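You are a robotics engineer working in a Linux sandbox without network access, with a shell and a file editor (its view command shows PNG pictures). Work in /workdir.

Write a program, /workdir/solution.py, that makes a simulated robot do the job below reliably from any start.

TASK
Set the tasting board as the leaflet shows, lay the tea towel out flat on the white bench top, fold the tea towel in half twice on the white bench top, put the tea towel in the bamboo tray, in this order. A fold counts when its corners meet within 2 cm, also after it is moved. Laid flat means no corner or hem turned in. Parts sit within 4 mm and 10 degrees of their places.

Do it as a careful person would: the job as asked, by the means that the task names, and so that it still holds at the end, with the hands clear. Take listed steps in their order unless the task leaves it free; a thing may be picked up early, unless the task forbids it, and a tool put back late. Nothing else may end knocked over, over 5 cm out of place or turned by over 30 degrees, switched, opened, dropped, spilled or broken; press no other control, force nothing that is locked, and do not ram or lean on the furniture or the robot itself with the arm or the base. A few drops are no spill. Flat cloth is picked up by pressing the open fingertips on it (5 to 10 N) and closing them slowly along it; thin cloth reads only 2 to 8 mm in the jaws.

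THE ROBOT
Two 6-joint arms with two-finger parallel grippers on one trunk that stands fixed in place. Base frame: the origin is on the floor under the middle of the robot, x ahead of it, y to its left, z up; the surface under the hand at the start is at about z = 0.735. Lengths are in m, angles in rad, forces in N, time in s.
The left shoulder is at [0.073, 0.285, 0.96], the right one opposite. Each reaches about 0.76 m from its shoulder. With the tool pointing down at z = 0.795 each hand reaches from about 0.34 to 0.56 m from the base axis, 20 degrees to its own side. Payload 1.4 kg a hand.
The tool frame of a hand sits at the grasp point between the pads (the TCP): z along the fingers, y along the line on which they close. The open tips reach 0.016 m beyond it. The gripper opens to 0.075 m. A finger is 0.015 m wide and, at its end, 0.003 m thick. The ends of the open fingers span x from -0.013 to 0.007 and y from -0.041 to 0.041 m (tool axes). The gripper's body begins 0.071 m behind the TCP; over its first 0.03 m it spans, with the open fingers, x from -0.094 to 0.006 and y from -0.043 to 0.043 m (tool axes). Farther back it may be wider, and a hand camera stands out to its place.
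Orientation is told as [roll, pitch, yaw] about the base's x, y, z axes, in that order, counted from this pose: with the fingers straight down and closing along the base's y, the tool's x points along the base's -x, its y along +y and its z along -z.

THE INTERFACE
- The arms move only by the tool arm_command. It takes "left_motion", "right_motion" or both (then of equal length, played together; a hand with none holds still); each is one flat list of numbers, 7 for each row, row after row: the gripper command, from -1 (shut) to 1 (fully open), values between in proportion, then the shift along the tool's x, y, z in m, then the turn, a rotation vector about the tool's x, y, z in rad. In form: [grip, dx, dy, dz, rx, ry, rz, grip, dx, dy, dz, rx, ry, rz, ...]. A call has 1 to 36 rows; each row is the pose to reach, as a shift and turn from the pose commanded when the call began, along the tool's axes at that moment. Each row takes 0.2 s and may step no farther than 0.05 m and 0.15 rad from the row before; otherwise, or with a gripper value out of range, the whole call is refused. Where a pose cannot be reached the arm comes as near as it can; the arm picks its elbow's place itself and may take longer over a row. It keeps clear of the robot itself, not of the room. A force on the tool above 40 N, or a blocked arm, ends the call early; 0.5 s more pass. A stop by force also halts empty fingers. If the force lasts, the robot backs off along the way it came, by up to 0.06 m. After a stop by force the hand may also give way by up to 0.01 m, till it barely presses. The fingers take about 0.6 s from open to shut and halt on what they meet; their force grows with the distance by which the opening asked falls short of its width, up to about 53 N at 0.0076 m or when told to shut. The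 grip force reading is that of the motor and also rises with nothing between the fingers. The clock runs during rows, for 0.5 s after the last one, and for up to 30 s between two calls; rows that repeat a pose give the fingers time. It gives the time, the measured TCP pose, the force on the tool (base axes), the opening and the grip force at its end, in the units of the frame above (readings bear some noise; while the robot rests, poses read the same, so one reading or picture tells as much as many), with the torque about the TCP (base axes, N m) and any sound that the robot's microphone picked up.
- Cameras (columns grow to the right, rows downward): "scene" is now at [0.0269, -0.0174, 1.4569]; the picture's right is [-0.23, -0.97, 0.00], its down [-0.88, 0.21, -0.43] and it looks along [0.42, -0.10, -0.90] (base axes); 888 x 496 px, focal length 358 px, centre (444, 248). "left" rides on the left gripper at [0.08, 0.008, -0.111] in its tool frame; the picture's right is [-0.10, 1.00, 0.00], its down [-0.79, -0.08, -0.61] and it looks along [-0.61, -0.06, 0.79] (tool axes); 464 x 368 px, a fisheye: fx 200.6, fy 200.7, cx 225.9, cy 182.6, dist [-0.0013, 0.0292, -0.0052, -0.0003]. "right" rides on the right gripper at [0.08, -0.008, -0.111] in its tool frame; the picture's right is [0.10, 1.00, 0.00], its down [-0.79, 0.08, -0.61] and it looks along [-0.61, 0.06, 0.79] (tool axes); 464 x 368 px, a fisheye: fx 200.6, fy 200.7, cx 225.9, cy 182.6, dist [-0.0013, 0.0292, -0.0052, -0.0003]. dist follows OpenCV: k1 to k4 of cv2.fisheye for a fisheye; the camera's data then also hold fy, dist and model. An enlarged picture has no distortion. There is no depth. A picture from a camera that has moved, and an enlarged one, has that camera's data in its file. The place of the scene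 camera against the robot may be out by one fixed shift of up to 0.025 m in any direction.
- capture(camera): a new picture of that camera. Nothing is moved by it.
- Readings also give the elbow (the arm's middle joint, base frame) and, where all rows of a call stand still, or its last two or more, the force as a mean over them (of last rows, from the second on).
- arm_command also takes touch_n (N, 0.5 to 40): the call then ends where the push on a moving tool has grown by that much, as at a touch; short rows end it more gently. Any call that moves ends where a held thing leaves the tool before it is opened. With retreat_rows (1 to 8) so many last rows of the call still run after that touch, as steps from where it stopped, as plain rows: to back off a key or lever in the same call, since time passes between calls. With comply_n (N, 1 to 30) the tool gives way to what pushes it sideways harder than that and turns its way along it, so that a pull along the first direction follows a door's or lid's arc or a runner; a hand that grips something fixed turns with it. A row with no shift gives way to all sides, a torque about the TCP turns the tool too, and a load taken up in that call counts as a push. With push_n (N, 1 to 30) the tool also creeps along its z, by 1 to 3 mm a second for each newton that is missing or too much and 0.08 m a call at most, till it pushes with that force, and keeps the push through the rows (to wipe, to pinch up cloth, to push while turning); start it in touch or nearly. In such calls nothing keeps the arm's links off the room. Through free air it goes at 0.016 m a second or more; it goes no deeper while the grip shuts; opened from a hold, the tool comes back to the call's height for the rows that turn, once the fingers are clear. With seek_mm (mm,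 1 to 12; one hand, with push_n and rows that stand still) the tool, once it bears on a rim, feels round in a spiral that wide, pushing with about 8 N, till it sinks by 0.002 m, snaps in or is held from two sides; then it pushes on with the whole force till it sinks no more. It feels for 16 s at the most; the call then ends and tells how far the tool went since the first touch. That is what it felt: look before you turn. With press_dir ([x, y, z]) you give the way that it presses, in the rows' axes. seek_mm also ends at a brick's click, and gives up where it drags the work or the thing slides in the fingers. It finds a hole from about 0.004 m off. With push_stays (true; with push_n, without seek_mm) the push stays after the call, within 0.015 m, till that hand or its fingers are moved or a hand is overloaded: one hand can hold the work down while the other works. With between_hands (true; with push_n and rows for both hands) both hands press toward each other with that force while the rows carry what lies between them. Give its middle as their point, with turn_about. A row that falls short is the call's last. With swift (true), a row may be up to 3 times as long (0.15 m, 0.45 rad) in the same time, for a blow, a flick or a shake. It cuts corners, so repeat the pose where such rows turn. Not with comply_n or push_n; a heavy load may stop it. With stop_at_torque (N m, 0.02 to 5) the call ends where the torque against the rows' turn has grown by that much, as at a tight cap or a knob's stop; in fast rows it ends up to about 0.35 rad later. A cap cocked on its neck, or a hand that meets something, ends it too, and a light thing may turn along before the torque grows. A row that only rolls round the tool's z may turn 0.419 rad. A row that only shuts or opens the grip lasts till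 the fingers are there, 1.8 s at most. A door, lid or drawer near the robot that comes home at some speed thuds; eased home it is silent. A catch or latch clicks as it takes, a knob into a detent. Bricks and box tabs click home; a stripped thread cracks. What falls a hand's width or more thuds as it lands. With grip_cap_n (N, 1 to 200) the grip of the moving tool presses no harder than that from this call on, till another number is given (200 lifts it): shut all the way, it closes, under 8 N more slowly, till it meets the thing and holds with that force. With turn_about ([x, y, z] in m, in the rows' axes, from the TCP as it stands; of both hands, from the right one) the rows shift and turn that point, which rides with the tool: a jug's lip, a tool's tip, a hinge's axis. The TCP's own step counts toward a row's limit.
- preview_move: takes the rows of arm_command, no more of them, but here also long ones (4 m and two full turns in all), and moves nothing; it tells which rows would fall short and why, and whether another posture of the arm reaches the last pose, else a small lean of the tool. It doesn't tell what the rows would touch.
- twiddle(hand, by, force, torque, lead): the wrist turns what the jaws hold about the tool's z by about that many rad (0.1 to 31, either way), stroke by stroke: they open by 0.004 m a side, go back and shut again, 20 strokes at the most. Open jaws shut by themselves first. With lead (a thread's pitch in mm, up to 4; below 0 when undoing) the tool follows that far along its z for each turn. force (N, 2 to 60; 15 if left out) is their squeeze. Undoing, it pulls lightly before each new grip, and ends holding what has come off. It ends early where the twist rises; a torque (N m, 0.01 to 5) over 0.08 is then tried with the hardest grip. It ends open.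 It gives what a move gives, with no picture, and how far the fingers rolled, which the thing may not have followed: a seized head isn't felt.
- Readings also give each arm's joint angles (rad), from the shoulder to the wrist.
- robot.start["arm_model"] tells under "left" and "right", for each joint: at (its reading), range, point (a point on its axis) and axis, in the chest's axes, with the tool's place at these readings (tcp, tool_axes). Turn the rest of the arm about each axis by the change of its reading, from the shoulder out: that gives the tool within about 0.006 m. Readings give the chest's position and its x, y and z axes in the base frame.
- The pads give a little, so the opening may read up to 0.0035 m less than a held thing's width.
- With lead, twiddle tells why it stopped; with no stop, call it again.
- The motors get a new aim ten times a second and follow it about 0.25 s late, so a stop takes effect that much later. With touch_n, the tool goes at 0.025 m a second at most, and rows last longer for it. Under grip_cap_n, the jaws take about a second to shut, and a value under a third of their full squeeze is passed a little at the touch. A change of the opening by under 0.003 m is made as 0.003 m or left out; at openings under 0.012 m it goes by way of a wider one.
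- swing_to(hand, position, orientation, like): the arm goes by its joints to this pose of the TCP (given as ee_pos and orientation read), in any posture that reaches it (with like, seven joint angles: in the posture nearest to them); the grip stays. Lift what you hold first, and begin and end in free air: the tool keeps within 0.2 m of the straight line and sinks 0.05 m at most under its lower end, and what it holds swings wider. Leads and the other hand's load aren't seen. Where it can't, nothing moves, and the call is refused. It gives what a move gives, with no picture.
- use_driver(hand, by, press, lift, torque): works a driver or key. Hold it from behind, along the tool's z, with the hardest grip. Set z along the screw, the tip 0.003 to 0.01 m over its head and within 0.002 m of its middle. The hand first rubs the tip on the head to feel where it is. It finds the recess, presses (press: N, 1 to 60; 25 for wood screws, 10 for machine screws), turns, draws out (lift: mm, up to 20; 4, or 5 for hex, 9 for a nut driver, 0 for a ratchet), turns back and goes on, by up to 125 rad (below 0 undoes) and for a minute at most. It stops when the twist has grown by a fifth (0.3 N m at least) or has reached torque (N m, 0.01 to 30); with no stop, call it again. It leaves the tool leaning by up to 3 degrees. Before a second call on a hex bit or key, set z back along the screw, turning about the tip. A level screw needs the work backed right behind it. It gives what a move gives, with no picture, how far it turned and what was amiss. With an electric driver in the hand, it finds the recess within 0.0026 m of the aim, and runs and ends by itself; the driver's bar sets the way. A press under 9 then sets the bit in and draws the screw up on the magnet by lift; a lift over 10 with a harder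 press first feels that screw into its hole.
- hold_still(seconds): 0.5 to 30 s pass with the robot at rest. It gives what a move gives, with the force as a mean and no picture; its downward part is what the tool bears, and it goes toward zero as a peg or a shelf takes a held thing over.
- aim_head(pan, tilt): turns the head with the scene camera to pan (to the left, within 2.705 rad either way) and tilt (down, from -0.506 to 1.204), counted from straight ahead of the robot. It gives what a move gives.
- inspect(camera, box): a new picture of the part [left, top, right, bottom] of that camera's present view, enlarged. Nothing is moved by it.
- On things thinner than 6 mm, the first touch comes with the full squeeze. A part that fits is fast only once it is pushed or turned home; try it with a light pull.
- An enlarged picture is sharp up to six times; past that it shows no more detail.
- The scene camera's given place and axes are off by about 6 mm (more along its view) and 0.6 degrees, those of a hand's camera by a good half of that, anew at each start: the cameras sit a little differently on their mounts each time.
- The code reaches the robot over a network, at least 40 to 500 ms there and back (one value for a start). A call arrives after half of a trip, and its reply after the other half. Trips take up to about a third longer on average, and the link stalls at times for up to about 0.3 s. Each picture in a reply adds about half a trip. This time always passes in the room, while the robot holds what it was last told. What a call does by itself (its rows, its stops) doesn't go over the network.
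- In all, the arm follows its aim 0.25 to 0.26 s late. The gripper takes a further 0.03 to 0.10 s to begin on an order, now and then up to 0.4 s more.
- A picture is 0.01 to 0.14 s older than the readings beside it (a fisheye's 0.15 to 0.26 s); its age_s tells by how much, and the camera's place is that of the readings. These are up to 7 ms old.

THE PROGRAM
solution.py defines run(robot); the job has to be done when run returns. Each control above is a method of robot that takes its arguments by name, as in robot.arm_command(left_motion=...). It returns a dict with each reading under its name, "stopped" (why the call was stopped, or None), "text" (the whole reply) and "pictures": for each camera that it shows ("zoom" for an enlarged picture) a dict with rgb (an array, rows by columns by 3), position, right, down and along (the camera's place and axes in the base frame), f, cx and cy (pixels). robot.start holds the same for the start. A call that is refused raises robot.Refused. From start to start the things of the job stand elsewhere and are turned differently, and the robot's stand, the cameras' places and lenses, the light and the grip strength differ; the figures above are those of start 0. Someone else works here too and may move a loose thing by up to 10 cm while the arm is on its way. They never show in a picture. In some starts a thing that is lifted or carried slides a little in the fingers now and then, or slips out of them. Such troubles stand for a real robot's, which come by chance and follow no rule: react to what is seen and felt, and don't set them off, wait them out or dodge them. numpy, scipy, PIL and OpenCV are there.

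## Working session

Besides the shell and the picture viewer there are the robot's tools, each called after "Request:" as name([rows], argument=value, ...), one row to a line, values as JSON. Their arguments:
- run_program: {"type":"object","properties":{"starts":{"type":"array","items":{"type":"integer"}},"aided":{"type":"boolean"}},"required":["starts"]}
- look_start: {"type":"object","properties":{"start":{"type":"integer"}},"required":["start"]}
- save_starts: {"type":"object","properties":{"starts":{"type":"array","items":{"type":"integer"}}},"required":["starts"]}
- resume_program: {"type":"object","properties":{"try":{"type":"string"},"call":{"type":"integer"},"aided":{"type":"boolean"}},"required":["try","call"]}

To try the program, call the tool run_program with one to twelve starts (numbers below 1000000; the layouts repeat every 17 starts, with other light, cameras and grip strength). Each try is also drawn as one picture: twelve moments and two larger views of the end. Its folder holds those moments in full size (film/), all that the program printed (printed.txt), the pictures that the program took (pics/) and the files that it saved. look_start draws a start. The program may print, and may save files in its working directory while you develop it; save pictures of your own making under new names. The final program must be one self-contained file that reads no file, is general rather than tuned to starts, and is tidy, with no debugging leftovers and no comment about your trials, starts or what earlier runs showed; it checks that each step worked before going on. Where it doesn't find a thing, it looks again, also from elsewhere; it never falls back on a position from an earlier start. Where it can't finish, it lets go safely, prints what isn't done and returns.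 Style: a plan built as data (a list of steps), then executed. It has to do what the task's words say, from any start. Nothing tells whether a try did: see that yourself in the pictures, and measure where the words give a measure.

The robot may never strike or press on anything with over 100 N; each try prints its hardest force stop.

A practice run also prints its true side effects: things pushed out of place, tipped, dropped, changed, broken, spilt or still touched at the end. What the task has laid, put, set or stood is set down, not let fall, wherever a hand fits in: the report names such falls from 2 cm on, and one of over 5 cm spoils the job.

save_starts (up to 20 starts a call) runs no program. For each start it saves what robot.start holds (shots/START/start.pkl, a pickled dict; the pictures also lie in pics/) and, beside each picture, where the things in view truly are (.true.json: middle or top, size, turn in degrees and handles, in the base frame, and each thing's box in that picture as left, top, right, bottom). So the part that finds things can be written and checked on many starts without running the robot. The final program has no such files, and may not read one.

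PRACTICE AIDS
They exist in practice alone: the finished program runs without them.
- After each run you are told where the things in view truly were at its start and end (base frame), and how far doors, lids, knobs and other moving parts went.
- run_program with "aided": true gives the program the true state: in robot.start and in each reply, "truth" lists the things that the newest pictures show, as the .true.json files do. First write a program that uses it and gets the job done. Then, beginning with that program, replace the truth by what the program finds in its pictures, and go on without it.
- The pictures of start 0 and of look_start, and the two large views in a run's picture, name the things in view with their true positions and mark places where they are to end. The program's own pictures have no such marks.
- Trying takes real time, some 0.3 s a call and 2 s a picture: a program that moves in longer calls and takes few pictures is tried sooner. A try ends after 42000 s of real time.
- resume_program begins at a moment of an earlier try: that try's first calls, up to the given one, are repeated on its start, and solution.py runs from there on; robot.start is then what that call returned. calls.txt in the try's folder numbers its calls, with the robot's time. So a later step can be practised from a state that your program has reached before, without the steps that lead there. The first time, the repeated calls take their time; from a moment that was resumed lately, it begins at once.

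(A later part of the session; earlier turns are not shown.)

```bash
cd /workdir; cat src/a_base.py src/b_arm.py
```

```text
"""Sets the tasting board, then spreads, folds and puts away the tea towel."""
import contextlib
import itertools
import math
import re
from collections import namedtuple

import cv2
import numpy as np
from scipy import ndimage
from scipy.spatial.transform import Rotation

# ---------------------------------------------------------------- geometry

UP = np.array([0.0, 0.0, 1.0])
TOOL_DOWN = np.diag([-1.0, 1.0, -1.0])
BENCH_Z = 0.735


class Trouble(Exception):
    """A step can't go on as it is."""


class Pose(namedtuple("Pose", "p R")):
    """A place and axes; a @ b chains two poses, a(points) maps points."""

    def __matmul__(self, other):
        return Pose(self.p + self.R @ other.p, self.R @ other.R)

    def __call__(self, points):
        return np.asarray(points, float) @ self.R.T + self.p

    def inverse(self):
        return Pose(-self.R.T @ self.p, self.R.T)

    def shifted(self, by):
        return Pose(self.p + by, self.R)

    def at_height(self, z):
        return Pose(at(self.p, z), self.R)

    def toward(self, other, share):
        return Pose(self.p + share * (other.p - self.p), self.R @ rot(share * rotvec(self.R.T @ other.R)))

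    @property
    def yaw(self):
        return bearing(self.R[:, 0])


def norm(v):
    return np.linalg.norm(v, axis=-1)


def unit(v):
    v = np.asarray(v, float)
    return v / np.maximum(norm(v), 1e-12)[..., None]


def at(xy, z):
    return np.array([xy[0], xy[1], z], float)


def lifted(xy, z):
    xy = np.asarray(xy, float)[..., :2]
    return np.concatenate([xy, np.broadcast_to(z, xy.shape[:-1])[..., None]], -1)


def rot(v):
    return cv2.Rodrigues(np.asarray(v, float))[0]


def rotvec(R):
    return Rotation.from_matrix(R).as_rotvec()


def turn_between(a, b):
    """The smallest rotation that takes direction a to direction b."""
    axis = np.cross(a, b)
    return rot(unit(axis) * math.atan2(norm(axis), a @ b))


def wrap(angle):
    return (angle + np.pi) % (2 * np.pi) - np.pi


def heading(angle):
    return np.stack([np.cos(angle), np.sin(angle)], -1)


def bearing(v):
    return math.atan2(v[1], v[0])


def across(v):
    return np.array([-v[1], v[0]])


def upright(p, yaw=0.0):
    return Pose(np.asarray(p, float), rot(UP * yaw))


def tool_axes(yaw, lean=0.0, roll=0.0):
    """Fingers down, then leaning forward toward the heading yaw."""
    return rot(UP * yaw) @ rot([0, -lean, 0]) @ rot([roll, 0, 0]) @ TOOL_DOWN


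def floats(values):
    return [float(v) for v in values]
# ---------------------------------------------------------------- the arms

SIDES = {"left": 1.0, "right": -1.0}
OTHER = {"left": "right", "right": "left"}
JOINT_LOW = np.array([-2.583, -1.536, 0.035, -1.536, 0.035, -2.059])
JOINT_HIGH = np.array([3.019, 2.059, 3.054, 1.536, 3.107, 2.059])
JOINT_STIFFNESS = np.array([80.0, 80.0, 80.0, 10.0, 10.0, 10.0])
JOINT_DRAG = np.array([0.004, 0.013, 0.011, 0.007, 0.006, 0.006])  # how far friction holds a joint back
UPPER_ARM, FOREARM, FOREARM_BEND = 0.264, math.hypot(0.06, 0.245), math.atan2(0.06, 0.245)
FULL_OPENING, TIP = 0.075, 0.016


def shoulder(hand):
    return np.array([0.06, 0.3 * SIDES[hand], 0.96])


def joints_for(hand, pose):
    """The elbow-up joint angles for a pose of the tool; out of reach, those of the stretched arm."""
    side, x, z = SIDES[hand], pose.R[:, 0], pose.R[:, 2]
    wrist = pose.p - 0.1664 * z - 0.044 * x - shoulder(hand)
    swing = bearing(wrist)
    c, s = math.cos(swing), math.sin(swing)
    pitch = math.atan2(z[0] * c + z[1] * s, z[2]) % (2 * math.pi)
    out = wrist[0] * c + wrist[1] * s - 0.074 * math.sin(pitch) - 0.02
    up = wrist[2] - 0.074 * math.cos(pitch)
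    cosine = (out * out + up * up - UPPER_ARM ** 2 - FOREARM ** 2) / (2 * UPPER_ARM * FOREARM)
    bend = math.acos(min(max(cosine, -1), 1))
    lift = math.atan2(out, up) - math.atan2(FOREARM * math.sin(bend), UPPER_ARM + FOREARM * math.cos(bend))
    elbow = bend + FOREARM_BEND
    axis = np.array([c * math.cos(pitch), s * math.cos(pitch), -math.sin(pitch)])
    return np.array([-side * swing, lift, elbow, wrap(pitch - lift - elbow),
                     math.acos(min(max(side * (z[0] * s - z[1] * c), -1), 1)),
                     side * math.atan2(axis @ pose.R[:, 1], axis @ x)])


def slack(hand, pose):
    """How easily an arm takes a pose: 0 at the end of its reach or of a joint's range, 1 and more with ease."""
    q = joints_for(hand, pose)
    spare = (UPPER_ARM + FOREARM) * (1 - math.cos((q[2] - FOREARM_BEND) / 2))
    return min((q - JOINT_LOW).min() / 0.2, (JOINT_HIGH - q).min() / 0.2, (spare - 0.004) / 0.03)


def arm_at(hand, q):
    """The tool's pose, the joints' places and the joints' axes at these angles."""
    s = SIDES[hand]
    points = np.array([[0.06, 0.3 * s, 0.92], [0.08, 0.3 * s, 0.96], [0.08, 0.3 * s, 1.224], [0.02, 0.3 * s, 1.469],
                       [0.02, 0.3 * s, 1.543], [0.02, 0.3 * s, 1.543], [0.064, 0.1336 * s, 1.543]])
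    axes = np.array([[0, 0, -s], [0, 1, 0], [0, 1, 0], [0, 1, 0], [-s, 0, 0], [0, 1, 0]])
    R = np.array([[1, 0, 0], [0, 0, -s], [0, s, 0]])
    for j in range(6):
        turn = rot(axes[j] * q[j])
        points[j + 1:] = (points[j + 1:] - points[j]) @ turn.T + points[j]
        axes[j + 1:] = axes[j + 1:] @ turn.T
        R = turn @ R
    return Pose(points[6], R), points[:6], axes


def wrist_axes(hand, pose):
    """The directions about which the wrist's three joints turn the tool."""
    z = pose.R[:, 2]
    pitch = at(across(heading(bearing(pose([-0.044, 0, -0.1664]) - shoulder(hand)))), 0)
    return np.array([pitch, unit(np.cross(pitch, z)), z])


def wind_up(hand, q, force):
    """The joints' extra lead that makes the tool press with this force."""
    tool, points, axes = arm_at(hand, q)
    return np.cross(axes, tool.p - points) @ force / JOINT_STIFFNESS


def rows_between(a, b, pace, turn):
    return max(1, math.ceil(norm(b.p - a.p) / pace), math.ceil(norm(rotvec(a.R.T @ b.R)) / turn))


class Stopped(Trouble):
    """The robot ended a move early."""


class Rig:
    """The robot, with moves that make up for the friction in its soft joints and for its readings' errors.

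    Poses are as the scene camera has the room; readings and aims are as the robot has them."""

    def __init__(self, robot):
        self.robot = robot
        self.state = dict(robot.start)
        self.aim = {hand: self.reading(hand) for hand in SIDES}
        self.opening = {hand: self.width(hand) for hand in SIDES}
        self.drag = {hand: np.zeros(6) for hand in SIDES}
        self.offset = {hand: np.zeros(3) for hand in SIDES}
        self.twist = {hand: np.zeros(3) for hand in SIDES}
        self.friction = {hand: JOINT_DRAG for hand in SIDES}
        self.camera_shift = {camera: np.zeros(3) for camera in ("scene", *SIDES)}

    def call(self, tool, **arguments):
        try:
            reply = getattr(self.robot, tool)(**arguments)
        except self.robot.Refused as refusal:
            raise Trouble(f"{tool} was refused: {refusal}") from None
        self.state.update(reply)
        return reply

    def reading(self, hand):
        turn = Rotation.from_euler("xyz", self.state[hand + "_orientation"]).as_matrix()
        return Pose(np.array(self.state[hand + "_ee_pos"], float), turn @ TOOL_DOWN)

    def wrist_error(self, hand, reading):
        return rot(self.twist[hand] @ wrist_axes(hand, reading))

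    def pose(self, hand):
        reading = self.reading(hand)
        return Pose(reading.p + self.offset[hand], self.wrist_error(hand, reading) @ reading.R)

    def as_read(self, hand, pose):
        reading = pose
        for _ in range(2):
            reading = Pose(pose.p - self.offset[hand], self.wrist_error(hand, reading).T @ pose.R)
        return reading

    def slack(self, hand, pose):
        return slack(hand, self.as_read(hand, pose))

    def width(self, hand):
        return self.state[hand + "_gripper_width"]

    def lead(self, hand):
        return joints_for(hand, self.aim[hand]) - joints_for(hand, self.reading(hand))

    def view(self, camera, picture, white=None):
        view = View(picture, white, self.camera_shift[camera])
        if camera in SIDES:
            view.pose = self.pose(camera) @ self.reading(camera).inverse() @ view.pose
        return view

    def look(self, camera):
        if camera in SIDES:
            self.call("hold_still", seconds=0.5)
        return self.view(camera, self.call("capture", camera=camera)["pictures"][camera])

    def zoom(self, camera, view, points):
        reply = self.call("inspect", camera=camera, box=view.box_round(points))
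        return self.view(camera, reply["pictures"]["zoom"], view.white)

    def shift_camera(self, camera, views, by):
        """Corrects a camera's given place, for these views and from now on."""
        self.camera_shift[camera] = self.camera_shift[camera] + views[0].pose.R.T @ by
        for view in views:
            view.pose = view.pose.shifted(by)

    def register(self, hand, views, seen, known):
        """Corrects a hand's pose and its camera's views so that a thing seen by it is where it is known to be."""
        change = known @ seen.inverse()
        tool, reading = change @ self.pose(hand), self.reading(hand)
        self.offset[hand] = tool.p - reading.p
        self.twist[hand] = np.linalg.solve(wrist_axes(hand, reading).T, rotvec(tool.R @ reading.R.T))
        for view in views:
            view.pose = change @ view.pose

    def swing(self, hand, pose):
        pose = self.as_read(hand, pose)
        angles = Rotation.from_matrix(pose.R @ TOOL_DOWN).as_euler("xyz")
        like = np.insert(joints_for(hand, pose), 2, 0.0)
        reply = self.call("swing_to", hand=hand, position=floats(pose.p), orientation=floats(angles), like=floats(like))
        self.aim[hand] = self.reading(hand) if reply["stopped"] else pose
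        self.drag[hand] = np.clip(self.lead(hand), -JOINT_DRAG, JOINT_DRAG)
        if reply["stopped"]:
            raise Stopped(reply["stopped"])

    def play(self, rows, **options):
        """Sends rows of (aim, opening) to one hand or both."""
        for first in range(0, len(next(iter(rows.values()))), 36):
            part = {hand: rows[hand][first:first + 36] for hand in rows}
            motions = {}
            for hand in rows:
                steps = [(self.aim[hand].inverse() @ aim, opening) for aim, opening in part[hand]]
                motions[hand + "_motion"] = floats(
                    v for step, opening in steps
                    for v in (np.clip(2 * opening / FULL_OPENING - 1, -1, 1), *step.p, *rotvec(step.R)))
            reply = self.call("arm_command", **motions, **options)
            short = re.search(r"\w+ hand out of reach[^\n]*", reply["text"])
            for hand in rows:
                self.aim[hand], self.opening[hand] = part[hand][-1]
                if reply["stopped"] or short:
                    self.aim[hand] = self.reading(hand)
            if reply["stopped"] or short:
                raise Stopped(reply["stopped"] or short.group(0))

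    def move(self, routes, opening=None, pace=0.03, turn=0.11, force=None):
        """Takes hands from where they are through poses; at the last they press with force, if one is given."""
        routes = {hand: [self.reading(hand)] + [self.as_read(hand, pose) for pose in way] for hand, way in routes.items()}
        legs = range(len(next(iter(routes.values()))) - 1)
        counts = [max(rows_between(*way[leg:leg + 2], pace, turn) for way in routes.values()) for leg in legs]
        rows = {}
        for hand, way in routes.items():
            poses = [way[leg].toward(way[leg + 1], (k + 1) / counts[leg]) for leg in legs for k in range(counts[leg])]
            q, drag, aims = joints_for(hand, way[0]), self.drag[hand], []
            for pose in poses:
                last, q = q, joints_for(hand, pose)
                drag = np.clip(drag + 8 * (q - last), -JOINT_DRAG, JOINT_DRAG)
                aims.append(self.ahead(hand, pose, drag))
            if force is not None:
                aims.append(self.ahead(hand, poses[-1], drag + wind_up(hand, q, force)))
            self.drag[hand] = drag
            goal = self.opening[hand] if opening is None else opening
            rows[hand] = list(zip(aims, np.linspace(self.opening[hand], goal, len(aims) + 1)[1:]))
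        self.play(self.spaced(rows))

    @staticmethod
    def ahead(hand, pose, lead):
        """The aim that lies ahead of a pose by these joint angles."""
        q = joints_for(hand, pose)
        return arm_at(hand, q + lead)[0] @ (arm_at(hand, q)[0].inverse() @ pose)

    def spaced(self, rows):
        """The rows, with more put in where a step would be too long."""
        result, last = {hand: [] for hand in rows}, {hand: self.aim[hand] for hand in rows}
        for row in zip(*rows.values()):
            count = max(rows_between(last[hand], aim, 0.049, 0.148) for hand, (aim, _) in zip(rows, row))
            for hand, (aim, opening) in zip(rows, row):
                result[hand] += [(last[hand].toward(aim, (k + 1) / count), opening) for k in range(count)]
                last[hand] = aim
        return result

    def settle(self, hand, pose, sink=False):
        """Backs a hand off and brings it down onto a pose close by; with sink, it only goes on down.

        Each joint turns the same way every time, so that its friction and play repeat."""
        pose = self.as_read(hand, pose)
        rise = joints_for(hand, pose.shifted(0.007 * UP)) - joints_for(hand, pose)
        way = np.where(rise < -1e-5, -1.0, 1.0)
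        lead, back = -way * self.friction[hand], rise + 0.006 * way
        if sink:
            aims = [self.ahead(hand, self.reading(hand).toward(pose, share), lead) for share in (0.25, 0.5, 0.75, 1)]
        else:
            leads = [back + 1.5 * way * JOINT_DRAG] * 2 + [lead + share * back for share in (1, 0.6, 0.3, 0)]
            aims = [self.ahead(hand, pose, each) for each in leads]
        self.play(self.spaced({hand: [(aim, self.opening[hand]) for aim in aims]}))
        self.drag[hand] = -way * JOINT_DRAG
        if not sink:
            self.friction[hand] = np.clip(-way * self.lead(hand), -JOINT_DRAG, 3 * JOINT_DRAG)

    def grip(self, hands, opening, rows=1, **options):
        self.play({hand: [(self.aim[hand], w) for w in np.linspace(self.opening[hand], opening, rows + 1)[1:]]
                   for hand in hands}, **options)
```

```bash
cd /workdir; cat src/c_view.py src/d_space.py src/d_things.py
```

```text
# ---------------------------------------------------------------- pictures

class View:
    """A picture with its camera's data and white-balanced colour measures."""

    def __init__(self, picture, white=None, shift=(0, 0, 0)):
        self.rgb = np.asarray(picture["rgb"], np.float32)
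        axes = np.array([picture["right"], picture["down"], picture["along"]], float).T
        self.pose = Pose(np.array(picture["position"], float) + axes @ shift, Rotation.from_matrix(axes).as_matrix())
        self.focal = np.array([picture["f"], picture.get("fy", picture["f"])])
        self.centre = np.array([picture["cx"], picture["cy"]]) - 0.5
        self.dist = picture.get("dist") if picture.get("model") == "fisheye" else None
        self.size = np.array(self.rgb.shape[1::-1])
        self.white = self.bench_colour() if white is None else white
        self.rgb /= self.white
        r, g, b = np.moveaxis(self.rgb, -1, 0)
        total = r + g + b + 0.08
        self.light = total / 3
        self.warm = (r - b) / total
        self.red = np.minimum(1.25 * (r + b) - 2.5 * g, 1.5 * (r - g)) / total
        self.green = (g - r) / total
        off_hue = cv2.blur(g - b, (3, 3))
        self.teal = (g - r - np.maximum(3 * off_hue, -off_hue)) / total

    def bench_colour(self):
        """The colour of the bright, nearly grey part of the picture."""
        px = cv2.blur(self.rgb, (3, 3))[::3, ::3].reshape(-1, 3)
        top, low = px.max(1), px.min(1)
        px = px[(low > 0.74 * top) & (top > 90) & (top < 250)]
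        if len(px) < 50:
            return np.full(3, 200.0, np.float32)
        total = px.sum(1)
        level = np.percentile(total, 70)
        bright = px[total >= np.percentile(total, 40)]
        return (np.median(bright / bright.sum(1, keepdims=True), 0) * level).astype(np.float32)

    def project(self, points):
        c = (np.asarray(points, float) - self.pose.p) @ self.pose.R
        if self.dist is None:
            return self.centre + self.focal * c[..., :2] / np.maximum(c[..., 2:], 1e-3)
        r = np.maximum(norm(c[..., :2]), 1e-9)
        return self.centre + self.focal * c[..., :2] * (self.bend(np.arctan2(r, c[..., 2])) / r)[..., None]

    def bend(self, t):
        return t * (1 + sum(k * t ** (2 * i + 2) for i, k in enumerate(self.dist)))

    def rays(self, pixels):
        xy = (np.asarray(pixels, float) - self.centre) / self.focal
        if self.dist is not None:
            r = np.maximum(norm(xy), 1e-9)
            t = r
            for _ in range(6):
                t = t - (self.bend(t) - r) * 0.9
            return lifted(xy * (np.sin(t) / r)[..., None], np.cos(t)) @ self.pose.R.T
        return unit(lifted(xy, 1.0)) @ self.pose.R.T

    def on_level(self, pixels, z):
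        d = self.rays(pixels)
        return self.pose.p + d * ((z - self.pose.p[2]) / np.minimum(d[..., 2:], -1e-3))

    def shows(self, pixels, margin=2):
        inside = np.all((pixels >= margin) & (pixels <= self.size - 1 - margin), -1)
        if self.dist is not None:
            inside &= norm((pixels - self.centre) / self.focal) < 1.08
        return inside

    def covered(self, clouds, margin):
        """A mask of the picture's part that convex clouds of points take up, grown by a margin in pixels."""
        mask = np.zeros(self.light.shape, np.uint8)
        for cloud in clouds:
            uv = np.clip(self.project(cloud), -2000, 2000)
            cv2.fillConvexPoly(mask, cv2.convexHull(np.round(uv).astype(np.int32)), 1)
        return grown(mask, margin)

    def box_round(self, points):
        uv = self.project(points)
        low = np.clip(uv.min(0), 0, self.size - 12)
        return floats([*low, *np.clip(uv.max(0), low + 10, self.size)])


def sample(image, pixels):
    """Bilinear values of an image at an array of pixel places."""
    uv = np.asarray(pixels, np.float32)
    flat = uv if uv.ndim == 3 else uv.reshape(1, -1, 2)
    values = cv2.remap(np.asarray(image, np.float32), flat, None, cv2.INTER_LINEAR, borderMode=cv2.BORDER_REPLICATE)
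    return values.reshape(uv.shape[:-1] + image.shape[2:])


class Chart:
    """A square grid on a level plane, onto which pictures are drawn as seen from above."""

    def __init__(self, middle, half, cell, z=BENCH_Z):
        self.cell, self.z = cell, z
        self.origin = np.asarray(middle[:2], float) - half
        steps = np.arange(int(2 * half / cell) + 1)
        self.shape = (len(steps), len(steps))
        self.points = lifted(self.place(np.stack(np.meshgrid(steps, steps), -1)), z)

    def place(self, cells):
        return self.origin + self.cell * np.asarray(cells, float)

    def cells(self, points):
        return (np.asarray(points, float)[..., :2] - self.origin) / self.cell

    def draw(self, view, image):
        uv = view.project(self.points)
        values = sample(image, uv)
        values[~view.shows(uv, 0)] = 0
        return values

    def read(self, image, points):
        return sample(image, self.cells(points))


def blobs(mask, least):
    """The connected parts of a mask with at least so many cells, the largest first."""
    count, labels, stats, _ = cv2.connectedComponentsWithStats(mask.astype(np.uint8), connectivity=4)
    order = sorted(range(1, count), key=lambda k: -stats[k, 4])
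    return [labels == k for k in order if stats[k, 4] >= least]


def outline(mask):
    contours = cv2.findContours(mask.astype(np.uint8), cv2.RETR_EXTERNAL, cv2.CHAIN_APPROX_NONE)[0]
    return max(contours, key=cv2.contourArea)[:, 0].astype(float)


def disc(radius):
    return cv2.getStructuringElement(cv2.MORPH_ELLIPSE, (2 * int(radius) + 1,) * 2)


def opened(mask, radius):
    return cv2.morphologyEx(mask.astype(np.uint8), cv2.MORPH_OPEN, disc(radius)) > 0


def closed(mask, radius):
    return cv2.morphologyEx(mask.astype(np.uint8), cv2.MORPH_CLOSE, disc(radius)) > 0


def grown(mask, radius):
    return cv2.dilate(mask.astype(np.uint8), disc(radius)) > 0


def find_slab(chart, evidence, half, yaws, band=0.02):
    """The best level pose for a rectangle with evidence for it inside and against it all round, and its score."""
    reach = int((norm(half) + band) / chart.cell) + 1
    steps = np.arange(-reach, reach + 1) * chart.cell
    grid = np.stack(np.meshgrid(steps, steps), -1)
    found = []
    for yaw in yaws:
        beyond = (np.abs(grid @ rot(UP * yaw)[:2, :2]) - half).max(-1)
        inside, around = beyond <= 0, (beyond > 0) & (beyond <= band)
        score = cv2.filter2D(evidence.astype(np.float32), -1, inside / inside.sum() - around / around.sum(),
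                             borderType=cv2.BORDER_CONSTANT)
        _, best, _, cell = cv2.minMaxLoc(score)
        found.append((upright(at(chart.place(cell), chart.z), yaw), best / 2))
    return max(found, key=lambda f: f[1])


def round_spots(chart, mask, inner, outer, least):
    """The places where a mask fills a circle of the inner radius and leaves a band beyond the outer one free."""
    reach = int(outer / chart.cell) + 5
    steps = np.arange(-reach, reach + 1) * chart.cell
    radius = np.hypot(*np.meshgrid(steps, steps))
    inside, around = radius <= inner, (radius >= outer) & (radius <= steps[-1])
    score = cv2.filter2D(mask.astype(np.float32), -1, inside / inside.sum() - around / around.sum())
    score = cv2.GaussianBlur(score, (0, 0), 0.003 / chart.cell)
    spots = []
    while score.max() > least and len(spots) < 30:
        cell = cv2.minMaxLoc(score)[3]
        spots.append(chart.place(cell))
        cv2.circle(score, cell, int(1.5 * outer / chart.cell), 0, -1)
    return spots


# A stretch of a thing's edges, in its own axes: points, their tangents, directions from inside to
# outside, the picture measure that falls across the edge, and the least fall that counts.
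Edge = namedtuple("Edge", "points along outward measure fall")
Fit = namedtuple("Fit", "pose share")


def ring(radius, z, measure, fall, middle=(0.0, 0.0), count=48):
    angles = np.arange(count) * 2 * np.pi / count
    out = lifted(heading(angles), 0.0)
    return Edge(at(middle, z) + radius * out, np.cross(UP, out), out, measure, fall)


def silhouette(eye, cloud, measure, fall, count=64):
    """The outline of a convex cloud of points as seen from eye."""
    sight = unit(cloud.mean(0) - eye)
    side = unit(np.cross(sight, [0.0, 1.0, 0.001]))
    out = heading(np.arange(count) * 2 * np.pi / count) @ np.array([side, np.cross(sight, side)])
    rays = (cloud - eye) / ((cloud - eye) @ sight)[:, None]
    return Edge(cloud[(rays @ out.T).argmax(0)], np.cross(sight, out), out, measure, fall)


def part_of(edge, keep):
    return Edge(edge.points[keep], edge.along[keep], edge.outward[keep], edge.measure, edge.fall)


def find_edge(view, pose, edge, reach, hidden):
    """Looks across an edge for its place in the picture: (points, pixel normals, pixels, number in view)."""
    points = pose(edge.points)
    uv = view.project(points)
    tangent = view.project(points + 1e-4 * edge.along @ pose.R.T) - uv
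    normal = unit(tangent[:, ::-1] * [1, -1])
    outward = view.project(points + 1e-4 * edge.outward @ pose.R.T) - uv
    normal *= np.where(np.sum(normal * outward, 1) < 0, -1, 1)[:, None]
    scale = view.focal[0] / norm(pose.p - view.pose.p)
    span = max(reach * scale, 2.0)
    pace = max(0.5, span / 24)
    blur = max(0.8, span / 10, 0.00016 * scale) / pace
    pad = int(3 * blur) + 1
    offsets = np.arange(-int(span / pace) - pad, int(span / pace) + pad + 1) * pace
    lines = uv[:, None] + offsets[None, :, None] * normal[:, None]
    image = getattr(view, edge.measure.lstrip("-")) * (-1 if edge.measure[0] == "-" else 1)
    profile = sum(sample(image, lines + side * unit(tangent)[:, None]) for side in (-1.2, 0, 1.2)) / 3
    fall = -ndimage.gaussian_filter1d(profile, blur, axis=1, order=1) * blur * 2.5
    usable = view.shows(lines)
    if hidden is not None:
        usable &= sample(hidden, lines) < 0.01
    usable = ndimage.minimum_filter1d(usable, 2 * pad - 1, axis=1)
    peak = (fall >= np.roll(fall, 1, 1)) & (fall > np.roll(fall, -1, 1)) & usable & (np.abs(offsets) <= span)
    score = np.where(peak & (fall > edge.fall), fall * (1 - 0.5 * (offsets / span) ** 2), 0)
    rows = np.flatnonzero(score.max(1) > 0)
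    k = score.argmax(1)[rows]
    before, best, after = fall[rows, k - 1], fall[rows, k], fall[rows, k + 1]
    offset = offsets[k] + pace * 0.5 * (before - after) / np.minimum(before - 2 * best + after, -1e-9)
    in_view = usable[:, len(offsets) // 2].sum()
    return edge.points[rows], normal[rows], uv[rows] + offset[:, None] * normal[rows], in_view


def fit_pose(views, edges_of, guess, slack, reaches, hidden=None, near=0.0005):
    """Moves a thing's pose till its edges lie on those in the pictures.

    slack: how far the guess may be out (shift along, then turn about the base's axes).
    reaches: how far to look for the edges in each round. share: the part of them that came near."""
    slack = np.maximum(np.asarray(slack, float), 1e-7)
    hidden = hidden or [None] * len(views)
    x, share = np.zeros(6), 0.0

    def moved(x):
        return Pose(guess.p + x[:3], rot(x[3:]) @ guess.R)

    for reach in reaches:
        pose = moved(x)
        found = [(view, *find_edge(view, pose, edge, reach, mask))
                 for view, mask in zip(views, hidden) for edge in edges_of(pose.inverse()(view.pose.p), reach)]
        if sum(len(f[1]) for f in found) < 10:
            return Fit(pose, 0.0)

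        def misses(x):
            pose = moved(x)
            return np.concatenate([np.sum((view.project(pose(points)) - pixels) * normals, 1)
                                   * norm(pose(points) - view.pose.p) / view.focal[0]
                                   for view, points, normals, pixels, _ in found])

        noise = max(0.00012, reach / 12)
        for width in (4, 2, 1, 1):
            miss = misses(x)
            slope = np.stack([(misses(x + 1e-5 * e) - miss) / 1e-5 for e in np.eye(6)], 1)
            weight = 0.2 / (1 + (miss / (2 * width * noise)) ** 2) ** 2 / noise ** 2
            x = x - np.linalg.solve(slope.T @ (slope * weight[:, None]) + np.diag(slack ** -2),
                                    slope.T @ (weight * miss) + x / slack ** 2)
        close = max(near, 0.7 * norm(guess.p - views[0].pose.p) / views[0].focal[0])
        share = np.sum(np.abs(misses(x)) < close) / max(sum(f[4] for f in found), 20)
    return Fit(moved(x), min(share, 1.0))
# ---------------------------------------------------------------- room for the hands

# An upright block from the bench to its top, with its corners rounded by a radius that adds to its size.
Block = namedtuple("Block", "pose half radius top")
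ROBOT_BLOCKS = [Block(upright([-0.04, 0, 0]), np.array([0.2, 0.425]), 0.0, 0.85),
                *(Block(upright(shoulder(hand)), np.zeros(2), 0.06, 1.05) for hand in SIDES)]


def hand_balls(opening):
    """Balls (x, y, z, radius) in the tool's axes that stand for the fingers, the gripper and its camera."""
    balls = [(x, side * (opening / 2 + 0.002 + 0.06 * back), TIP - 0.003 - back, 0.003 + 0.06 * back)
             for side in (-1, 1) for back in (0.0, 0.01, 0.02, 0.032, 0.044, 0.056)
             for x in np.linspace(0.003, -0.005 - back, 2 + int(back / 0.012))]
    balls += [(x, side * (opening / 2 + 0.004), -0.047, 0.009) for side in (-1, 1) for x in (-0.072, -0.087)]
    balls += [(x, y, -0.085, 0.016) for x in (-0.08, -0.044, -0.008) for y in (-0.03, 0.0, 0.03)]
    balls += [(-0.044, 0, -0.125, 0.04), (-0.044, 0, -0.175, 0.05), (0.08, 0, -0.111, 0.018), (0.035, 0, -0.135, 0.012)]
    return np.array(balls)


def robot_mask(rig, view):
    """The part of a picture that the robot's base, arms and hands take up."""
    cube = np.array(list(itertools.product((-1, 1), repeat=3)))
    clouds = [cube * [0.165, 0.43, 0.05] + [0, 0, 0.8]]
    for hand in SIDES:
        tool, joints, _ = arm_at(hand, joints_for(hand, rig.reading(hand)))
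        links = [*joints[1:5], tool([-0.044, 0, -0.09])]
        clouds += [np.concatenate([a + 0.045 * cube, b + 0.045 * cube]) for a, b in zip(links, links[1:])]
        clouds += [tool(ball[:3] + ball[3] * cube) for ball in hand_balls(rig.width(hand))]
    return view.covered(clouds, 2)


class Room:
    """Blocks to keep clear of."""

    def __init__(self, blocks):
        self.blocks = list(blocks)
        self.middles = np.array([block.pose.p[:2] for block in self.blocks]).reshape(-1, 1, 2)
        self.axes = np.array([block.pose.R[:2, :2] for block in self.blocks]).reshape(-1, 2, 2)
        self.halves = np.array([block.half for block in self.blocks]).reshape(-1, 1, 2)
        self.radii, self.tops = np.array([block[2:] for block in self.blocks]).reshape(-1, 2).T[..., None]

    def distance(self, points):
        outside = np.abs((points[:, :2] - self.middles) @ self.axes) - self.halves
        beside = norm(np.maximum(outside, 0)) + np.minimum(outside.max(-1), 0) - self.radii
        return np.maximum(beside, points[:, 2] - self.tops).min(0, initial=1.0)

    def gap(self, tool, balls):
        """The least distance of balls that ride on the tool."""
        return (self.distance(tool(balls[:, :3])) - balls[:, 3]).min()


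def facing_out(hand, point):
    """The heading from a shoulder to a point."""
    return bearing(np.asarray(point)[:2] - shoulder(hand)[:2])


def tool_yaw(pose):
    return wrap(bearing(pose.R[:, 1]) - np.pi / 2)


def drawn_in(rig, hand, pose, least=0.2):
    """The pose, brought toward the shoulder (or away from it) as far as it takes for the arm to reach it."""
    inward = -at(heading(facing_out(hand, pose.p)), 0)
    options = (pose.shifted(inward * by) for by in (*np.arange(0, 0.2, 0.005), *np.arange(-0.02, -0.2, -0.02)))
    return next((option for option in options if rig.slack(hand, option) > least), pose)


def way_round(rig, hand, a, b):
    """Poses from a to b round the shoulder, with the wrist turning the way that it can."""
    ends = []
    for pose in (a, b):
        out = facing_out(hand, pose.p)
        ends.append([out, norm((pose.p - shoulder(hand))[:2]), wrap(tool_yaw(pose) - out), pose.p[2]])
    ends = np.array(ends)
    tilts = [Pose(np.zeros(3), rot(-UP * tool_yaw(pose)) @ pose.R) for pose in (a, b)]
    count = max(2, math.ceil(norm(b.p - a.p) / 0.028), math.ceil(abs(ends[1, 2] - ends[0, 2]) / 0.2))
    way = []
    for share in np.arange(1, count) / count:
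        out, radius, turn, z = ends[0] + share * (ends[1] - ends[0])
        place = at(shoulder(hand)[:2] + radius * heading(out), z)
        way.append(drawn_in(rig, hand, Pose(place, rot(UP * (out + turn)) @ tilts[0].toward(tilts[1], share).R), 0.05))
    return way + [b]


def way_over(rig, hand, b, balls, room, spare=0.014):
    """The lowest way that rises from where the hand is, keeps clear of the room and ends straight over b."""
    a = rig.pose(hand)
    for z in np.arange(max(a.p[2], b.p[2]), max(a.p[2], b.p[2]) + 0.2, 0.005):
        up, over = (drawn_in(rig, hand, pose.at_height(z), 0.02) for pose in (a, b))
        way = way_round(rig, hand, up, over)
        ends = min(room.gap(up, balls), room.gap(over, balls), spare)
        if ends > 0.4 * spare and all(room.gap(pose, balls) >= ends - 0.001 for pose in way):
            break
    return [up, *way]
# ---------------------------------------------------------------- the things

# The board's own axes: origin in the middle of its top, the cup row on the -y side.
BOARD_HALF, BOARD_THICK, SEAT_DEPTH = np.array([0.1, 0.075]), 0.016, 0.005
BOARD_Z = BENCH_Z + BOARD_THICK
POT_SEAT = np.array([0.0, 0.036])
CUP_SEATS = np.array([[-0.0673, -0.0405], [0.0, -0.0405], [0.0673, -0.0405]])
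POT_SEAT_RADIUS, CUP_SEAT_RADIUS = 0.0228, 0.0158
TRAY_HALF, TRAY_RIM_Z, TRAY_FLOOR_Z = np.array([0.1075, 0.1075]), BENCH_Z + 0.022, BENCH_Z + 0.004
BENCH_HALF = np.array([0.34, 0.58])


def slab_edges(eye, half, thick, corner=0.006, measure="warm"):
    """The outline of a slab whose top is at its origin."""
    edges = []
    for axis, sign in itertools.product((0, 1), (-1, 1)):
        out = sign * np.eye(3)[axis]
        along = np.cross(UP, out)
        foot = -thick if eye @ out > half[axis] else 0.0
        run = np.linspace(-1, 1, 30)[:, None] * (half[1 - axis] - corner)
        edges.append(Edge(out * half[axis] + run * along + UP * foot,
                          np.tile(along, (30, 1)), np.tile(out, (30, 1)), measure, 0.03))
    return edges


def board_edges(eye, reach):
    edges = slab_edges(eye, BOARD_HALF, BOARD_THICK)
    if reach < 0.005:
        edges.append(ring(POT_SEAT_RADIUS, 0.0, "-light", 0.012, POT_SEAT))
        edges += [ring(CUP_SEAT_RADIUS, 0.0, "-light", 0.012, seat, 36) for seat in CUP_SEATS]
    return edges


def tray_edges(eye, reach):
    return slab_edges(eye, TRAY_HALF, TRAY_RIM_Z - BENCH_Z, 0.02)


def bench_edges(eye, reach):
    return slab_edges(eye, BENCH_HALF, 0.025, 0.02, "-green")


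def turned(profile):
    """Points on the round body with this profile of (radius, height), given in mm."""
    circle = heading(np.arange(90) * 2 * np.pi / 90)
    return np.concatenate([lifted(circle * r / 1000, z / 1000) for r, z in profile])


def tube(knots):
    """Balls (x, y, z, radius) along a line of (x, z, radius), given in mm."""
    knots = np.array(knots) / 1000
    steps = np.linspace(0, len(knots) - 1, 4 * len(knots))
    x, z, radius = (np.interp(steps, np.arange(len(knots)), column) for column in knots.T)
    return np.stack([x, 0 * x, z, radius], 1)


# A part's own axes: origin in the middle of its foot; the pot's spout points along -x.
CUP_BODY = turned([(14.5, 0), (22, 18), (24.3, 26), (25, 35)])
POT_BODY = turned([(21.4, 0), (27, 14), (29, 21), (29, 33), (26.3, 42), (21.1, 48)])
LID_BODY = turned([(16.6, 0), (22, 7), (22, 9.3), (6.5, 25), (3, 27)])
POT_LIMBS = np.concatenate([
    tube([(28, 39.5, 3.2), (39.7, 41, 3.2), (46, 37, 3.2), (47.8, 29, 3.2), (46, 23, 3.2), (41.6, 20.3, 3.2), (30, 19, 3.2)]),
    tube([(-29, 20.5, 5.5), (-41.7, 26, 4.5), (-46, 33, 4), (-49.3, 41, 3.2)])])
CUP_MOUTH, POT_MOUTH = 0.0225, 0.0191


def cup_edges(eye, reach):
    edges = [ring(CUP_MOUTH, 0.035, "green", 0.012, count=64)]
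    if reach < 0.0025:
        edges.append(ring(CUP_MOUTH, 0.035, "-light", 0.03, count=64))
    return edges


def pot_edges(eye, reach):
    edges = [silhouette(eye, POT_BODY, "red", 0.04)]
    if reach < 0.005:
        edges.append(ring(POT_MOUTH, 0.048, "-light", 0.012))
    return edges


def lid_edges(eye, reach):
    return [silhouette(eye, LID_BODY, "red", 0.04)]


def seated_pot_edges(eye, reach):
    return [part_of(edge, edge.points[:, 2] > 0.01) for edge in pot_edges(eye, reach)]


def seated_lid_edges(eye, reach):
    """The far side of the lid's outline, and the dark band round its rim on the near side."""
    far, band, toward = lid_edges(eye, reach)[0], ring(0.022, 0.0093, "light", 0.015), at(unit(eye[:2]), 0)
    return [part_of(far, far.outward @ toward < 0), part_of(band, band.outward @ toward > 0.3)]


# held_at: the height at which the pads hold it; sunk: how far up the fingers that lies from their tips.
# drop, play: how deep its seat is, and how far off the middle it still goes in.
Kind = namedtuple("Kind", "name body edges seated_edges radius height width held_at sunk drop play")
CUP = Kind("cup", CUP_BODY, cup_edges, cup_edges, 0.025, 0.035, 0.049, 0.028, 0.009, SEAT_DEPTH, 0.0011)
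POT = Kind("teapot", POT_BODY, pot_edges, seated_pot_edges, 0.029, 0.048, 0.057, 0.027, 0.011, SEAT_DEPTH, 0.0011)
LID = Kind("lid", LID_BODY, lid_edges, seated_lid_edges, 0.022, 0.027, 0.0125, 0.022, 0.005, 0.007, 0.0016)


def finger_clouds(opening):
    """Points round each finger, in the tool's axes."""
    cloud = np.array([(x, opening / 2 + y, TIP - back) for back in (0.0, 0.06)
                      for x in (0.0065, -0.0065 - back) for y in (0.0, 0.0034 + 0.17 * back)])
    return [cloud, cloud * [1, -1, 1]]


def finger_edges(opening):
    """The two edges that taper toward each fingertip, in the tool's axes."""
    back, edges = np.linspace(0.002, 0.017, 16)[:, None], []
    for side in (-1, 1):
        for start, way, outward in (([-0.0065, 0.0004, TIP], [-1, 0, -1], -1), ([0.0065, 0.0034, TIP], [0, 0.17, -1], 1)):
            start, way = (start + np.array([0, opening / 2, 0])) * [1, side, 1], np.array(way) * [1, side, 1]
            edges.append(Edge(start + back * way, np.tile(unit(way), (16, 1)),
                              np.tile([0, side * outward, 0], (16, 1)), "-light", 0.05))
    return edges
```

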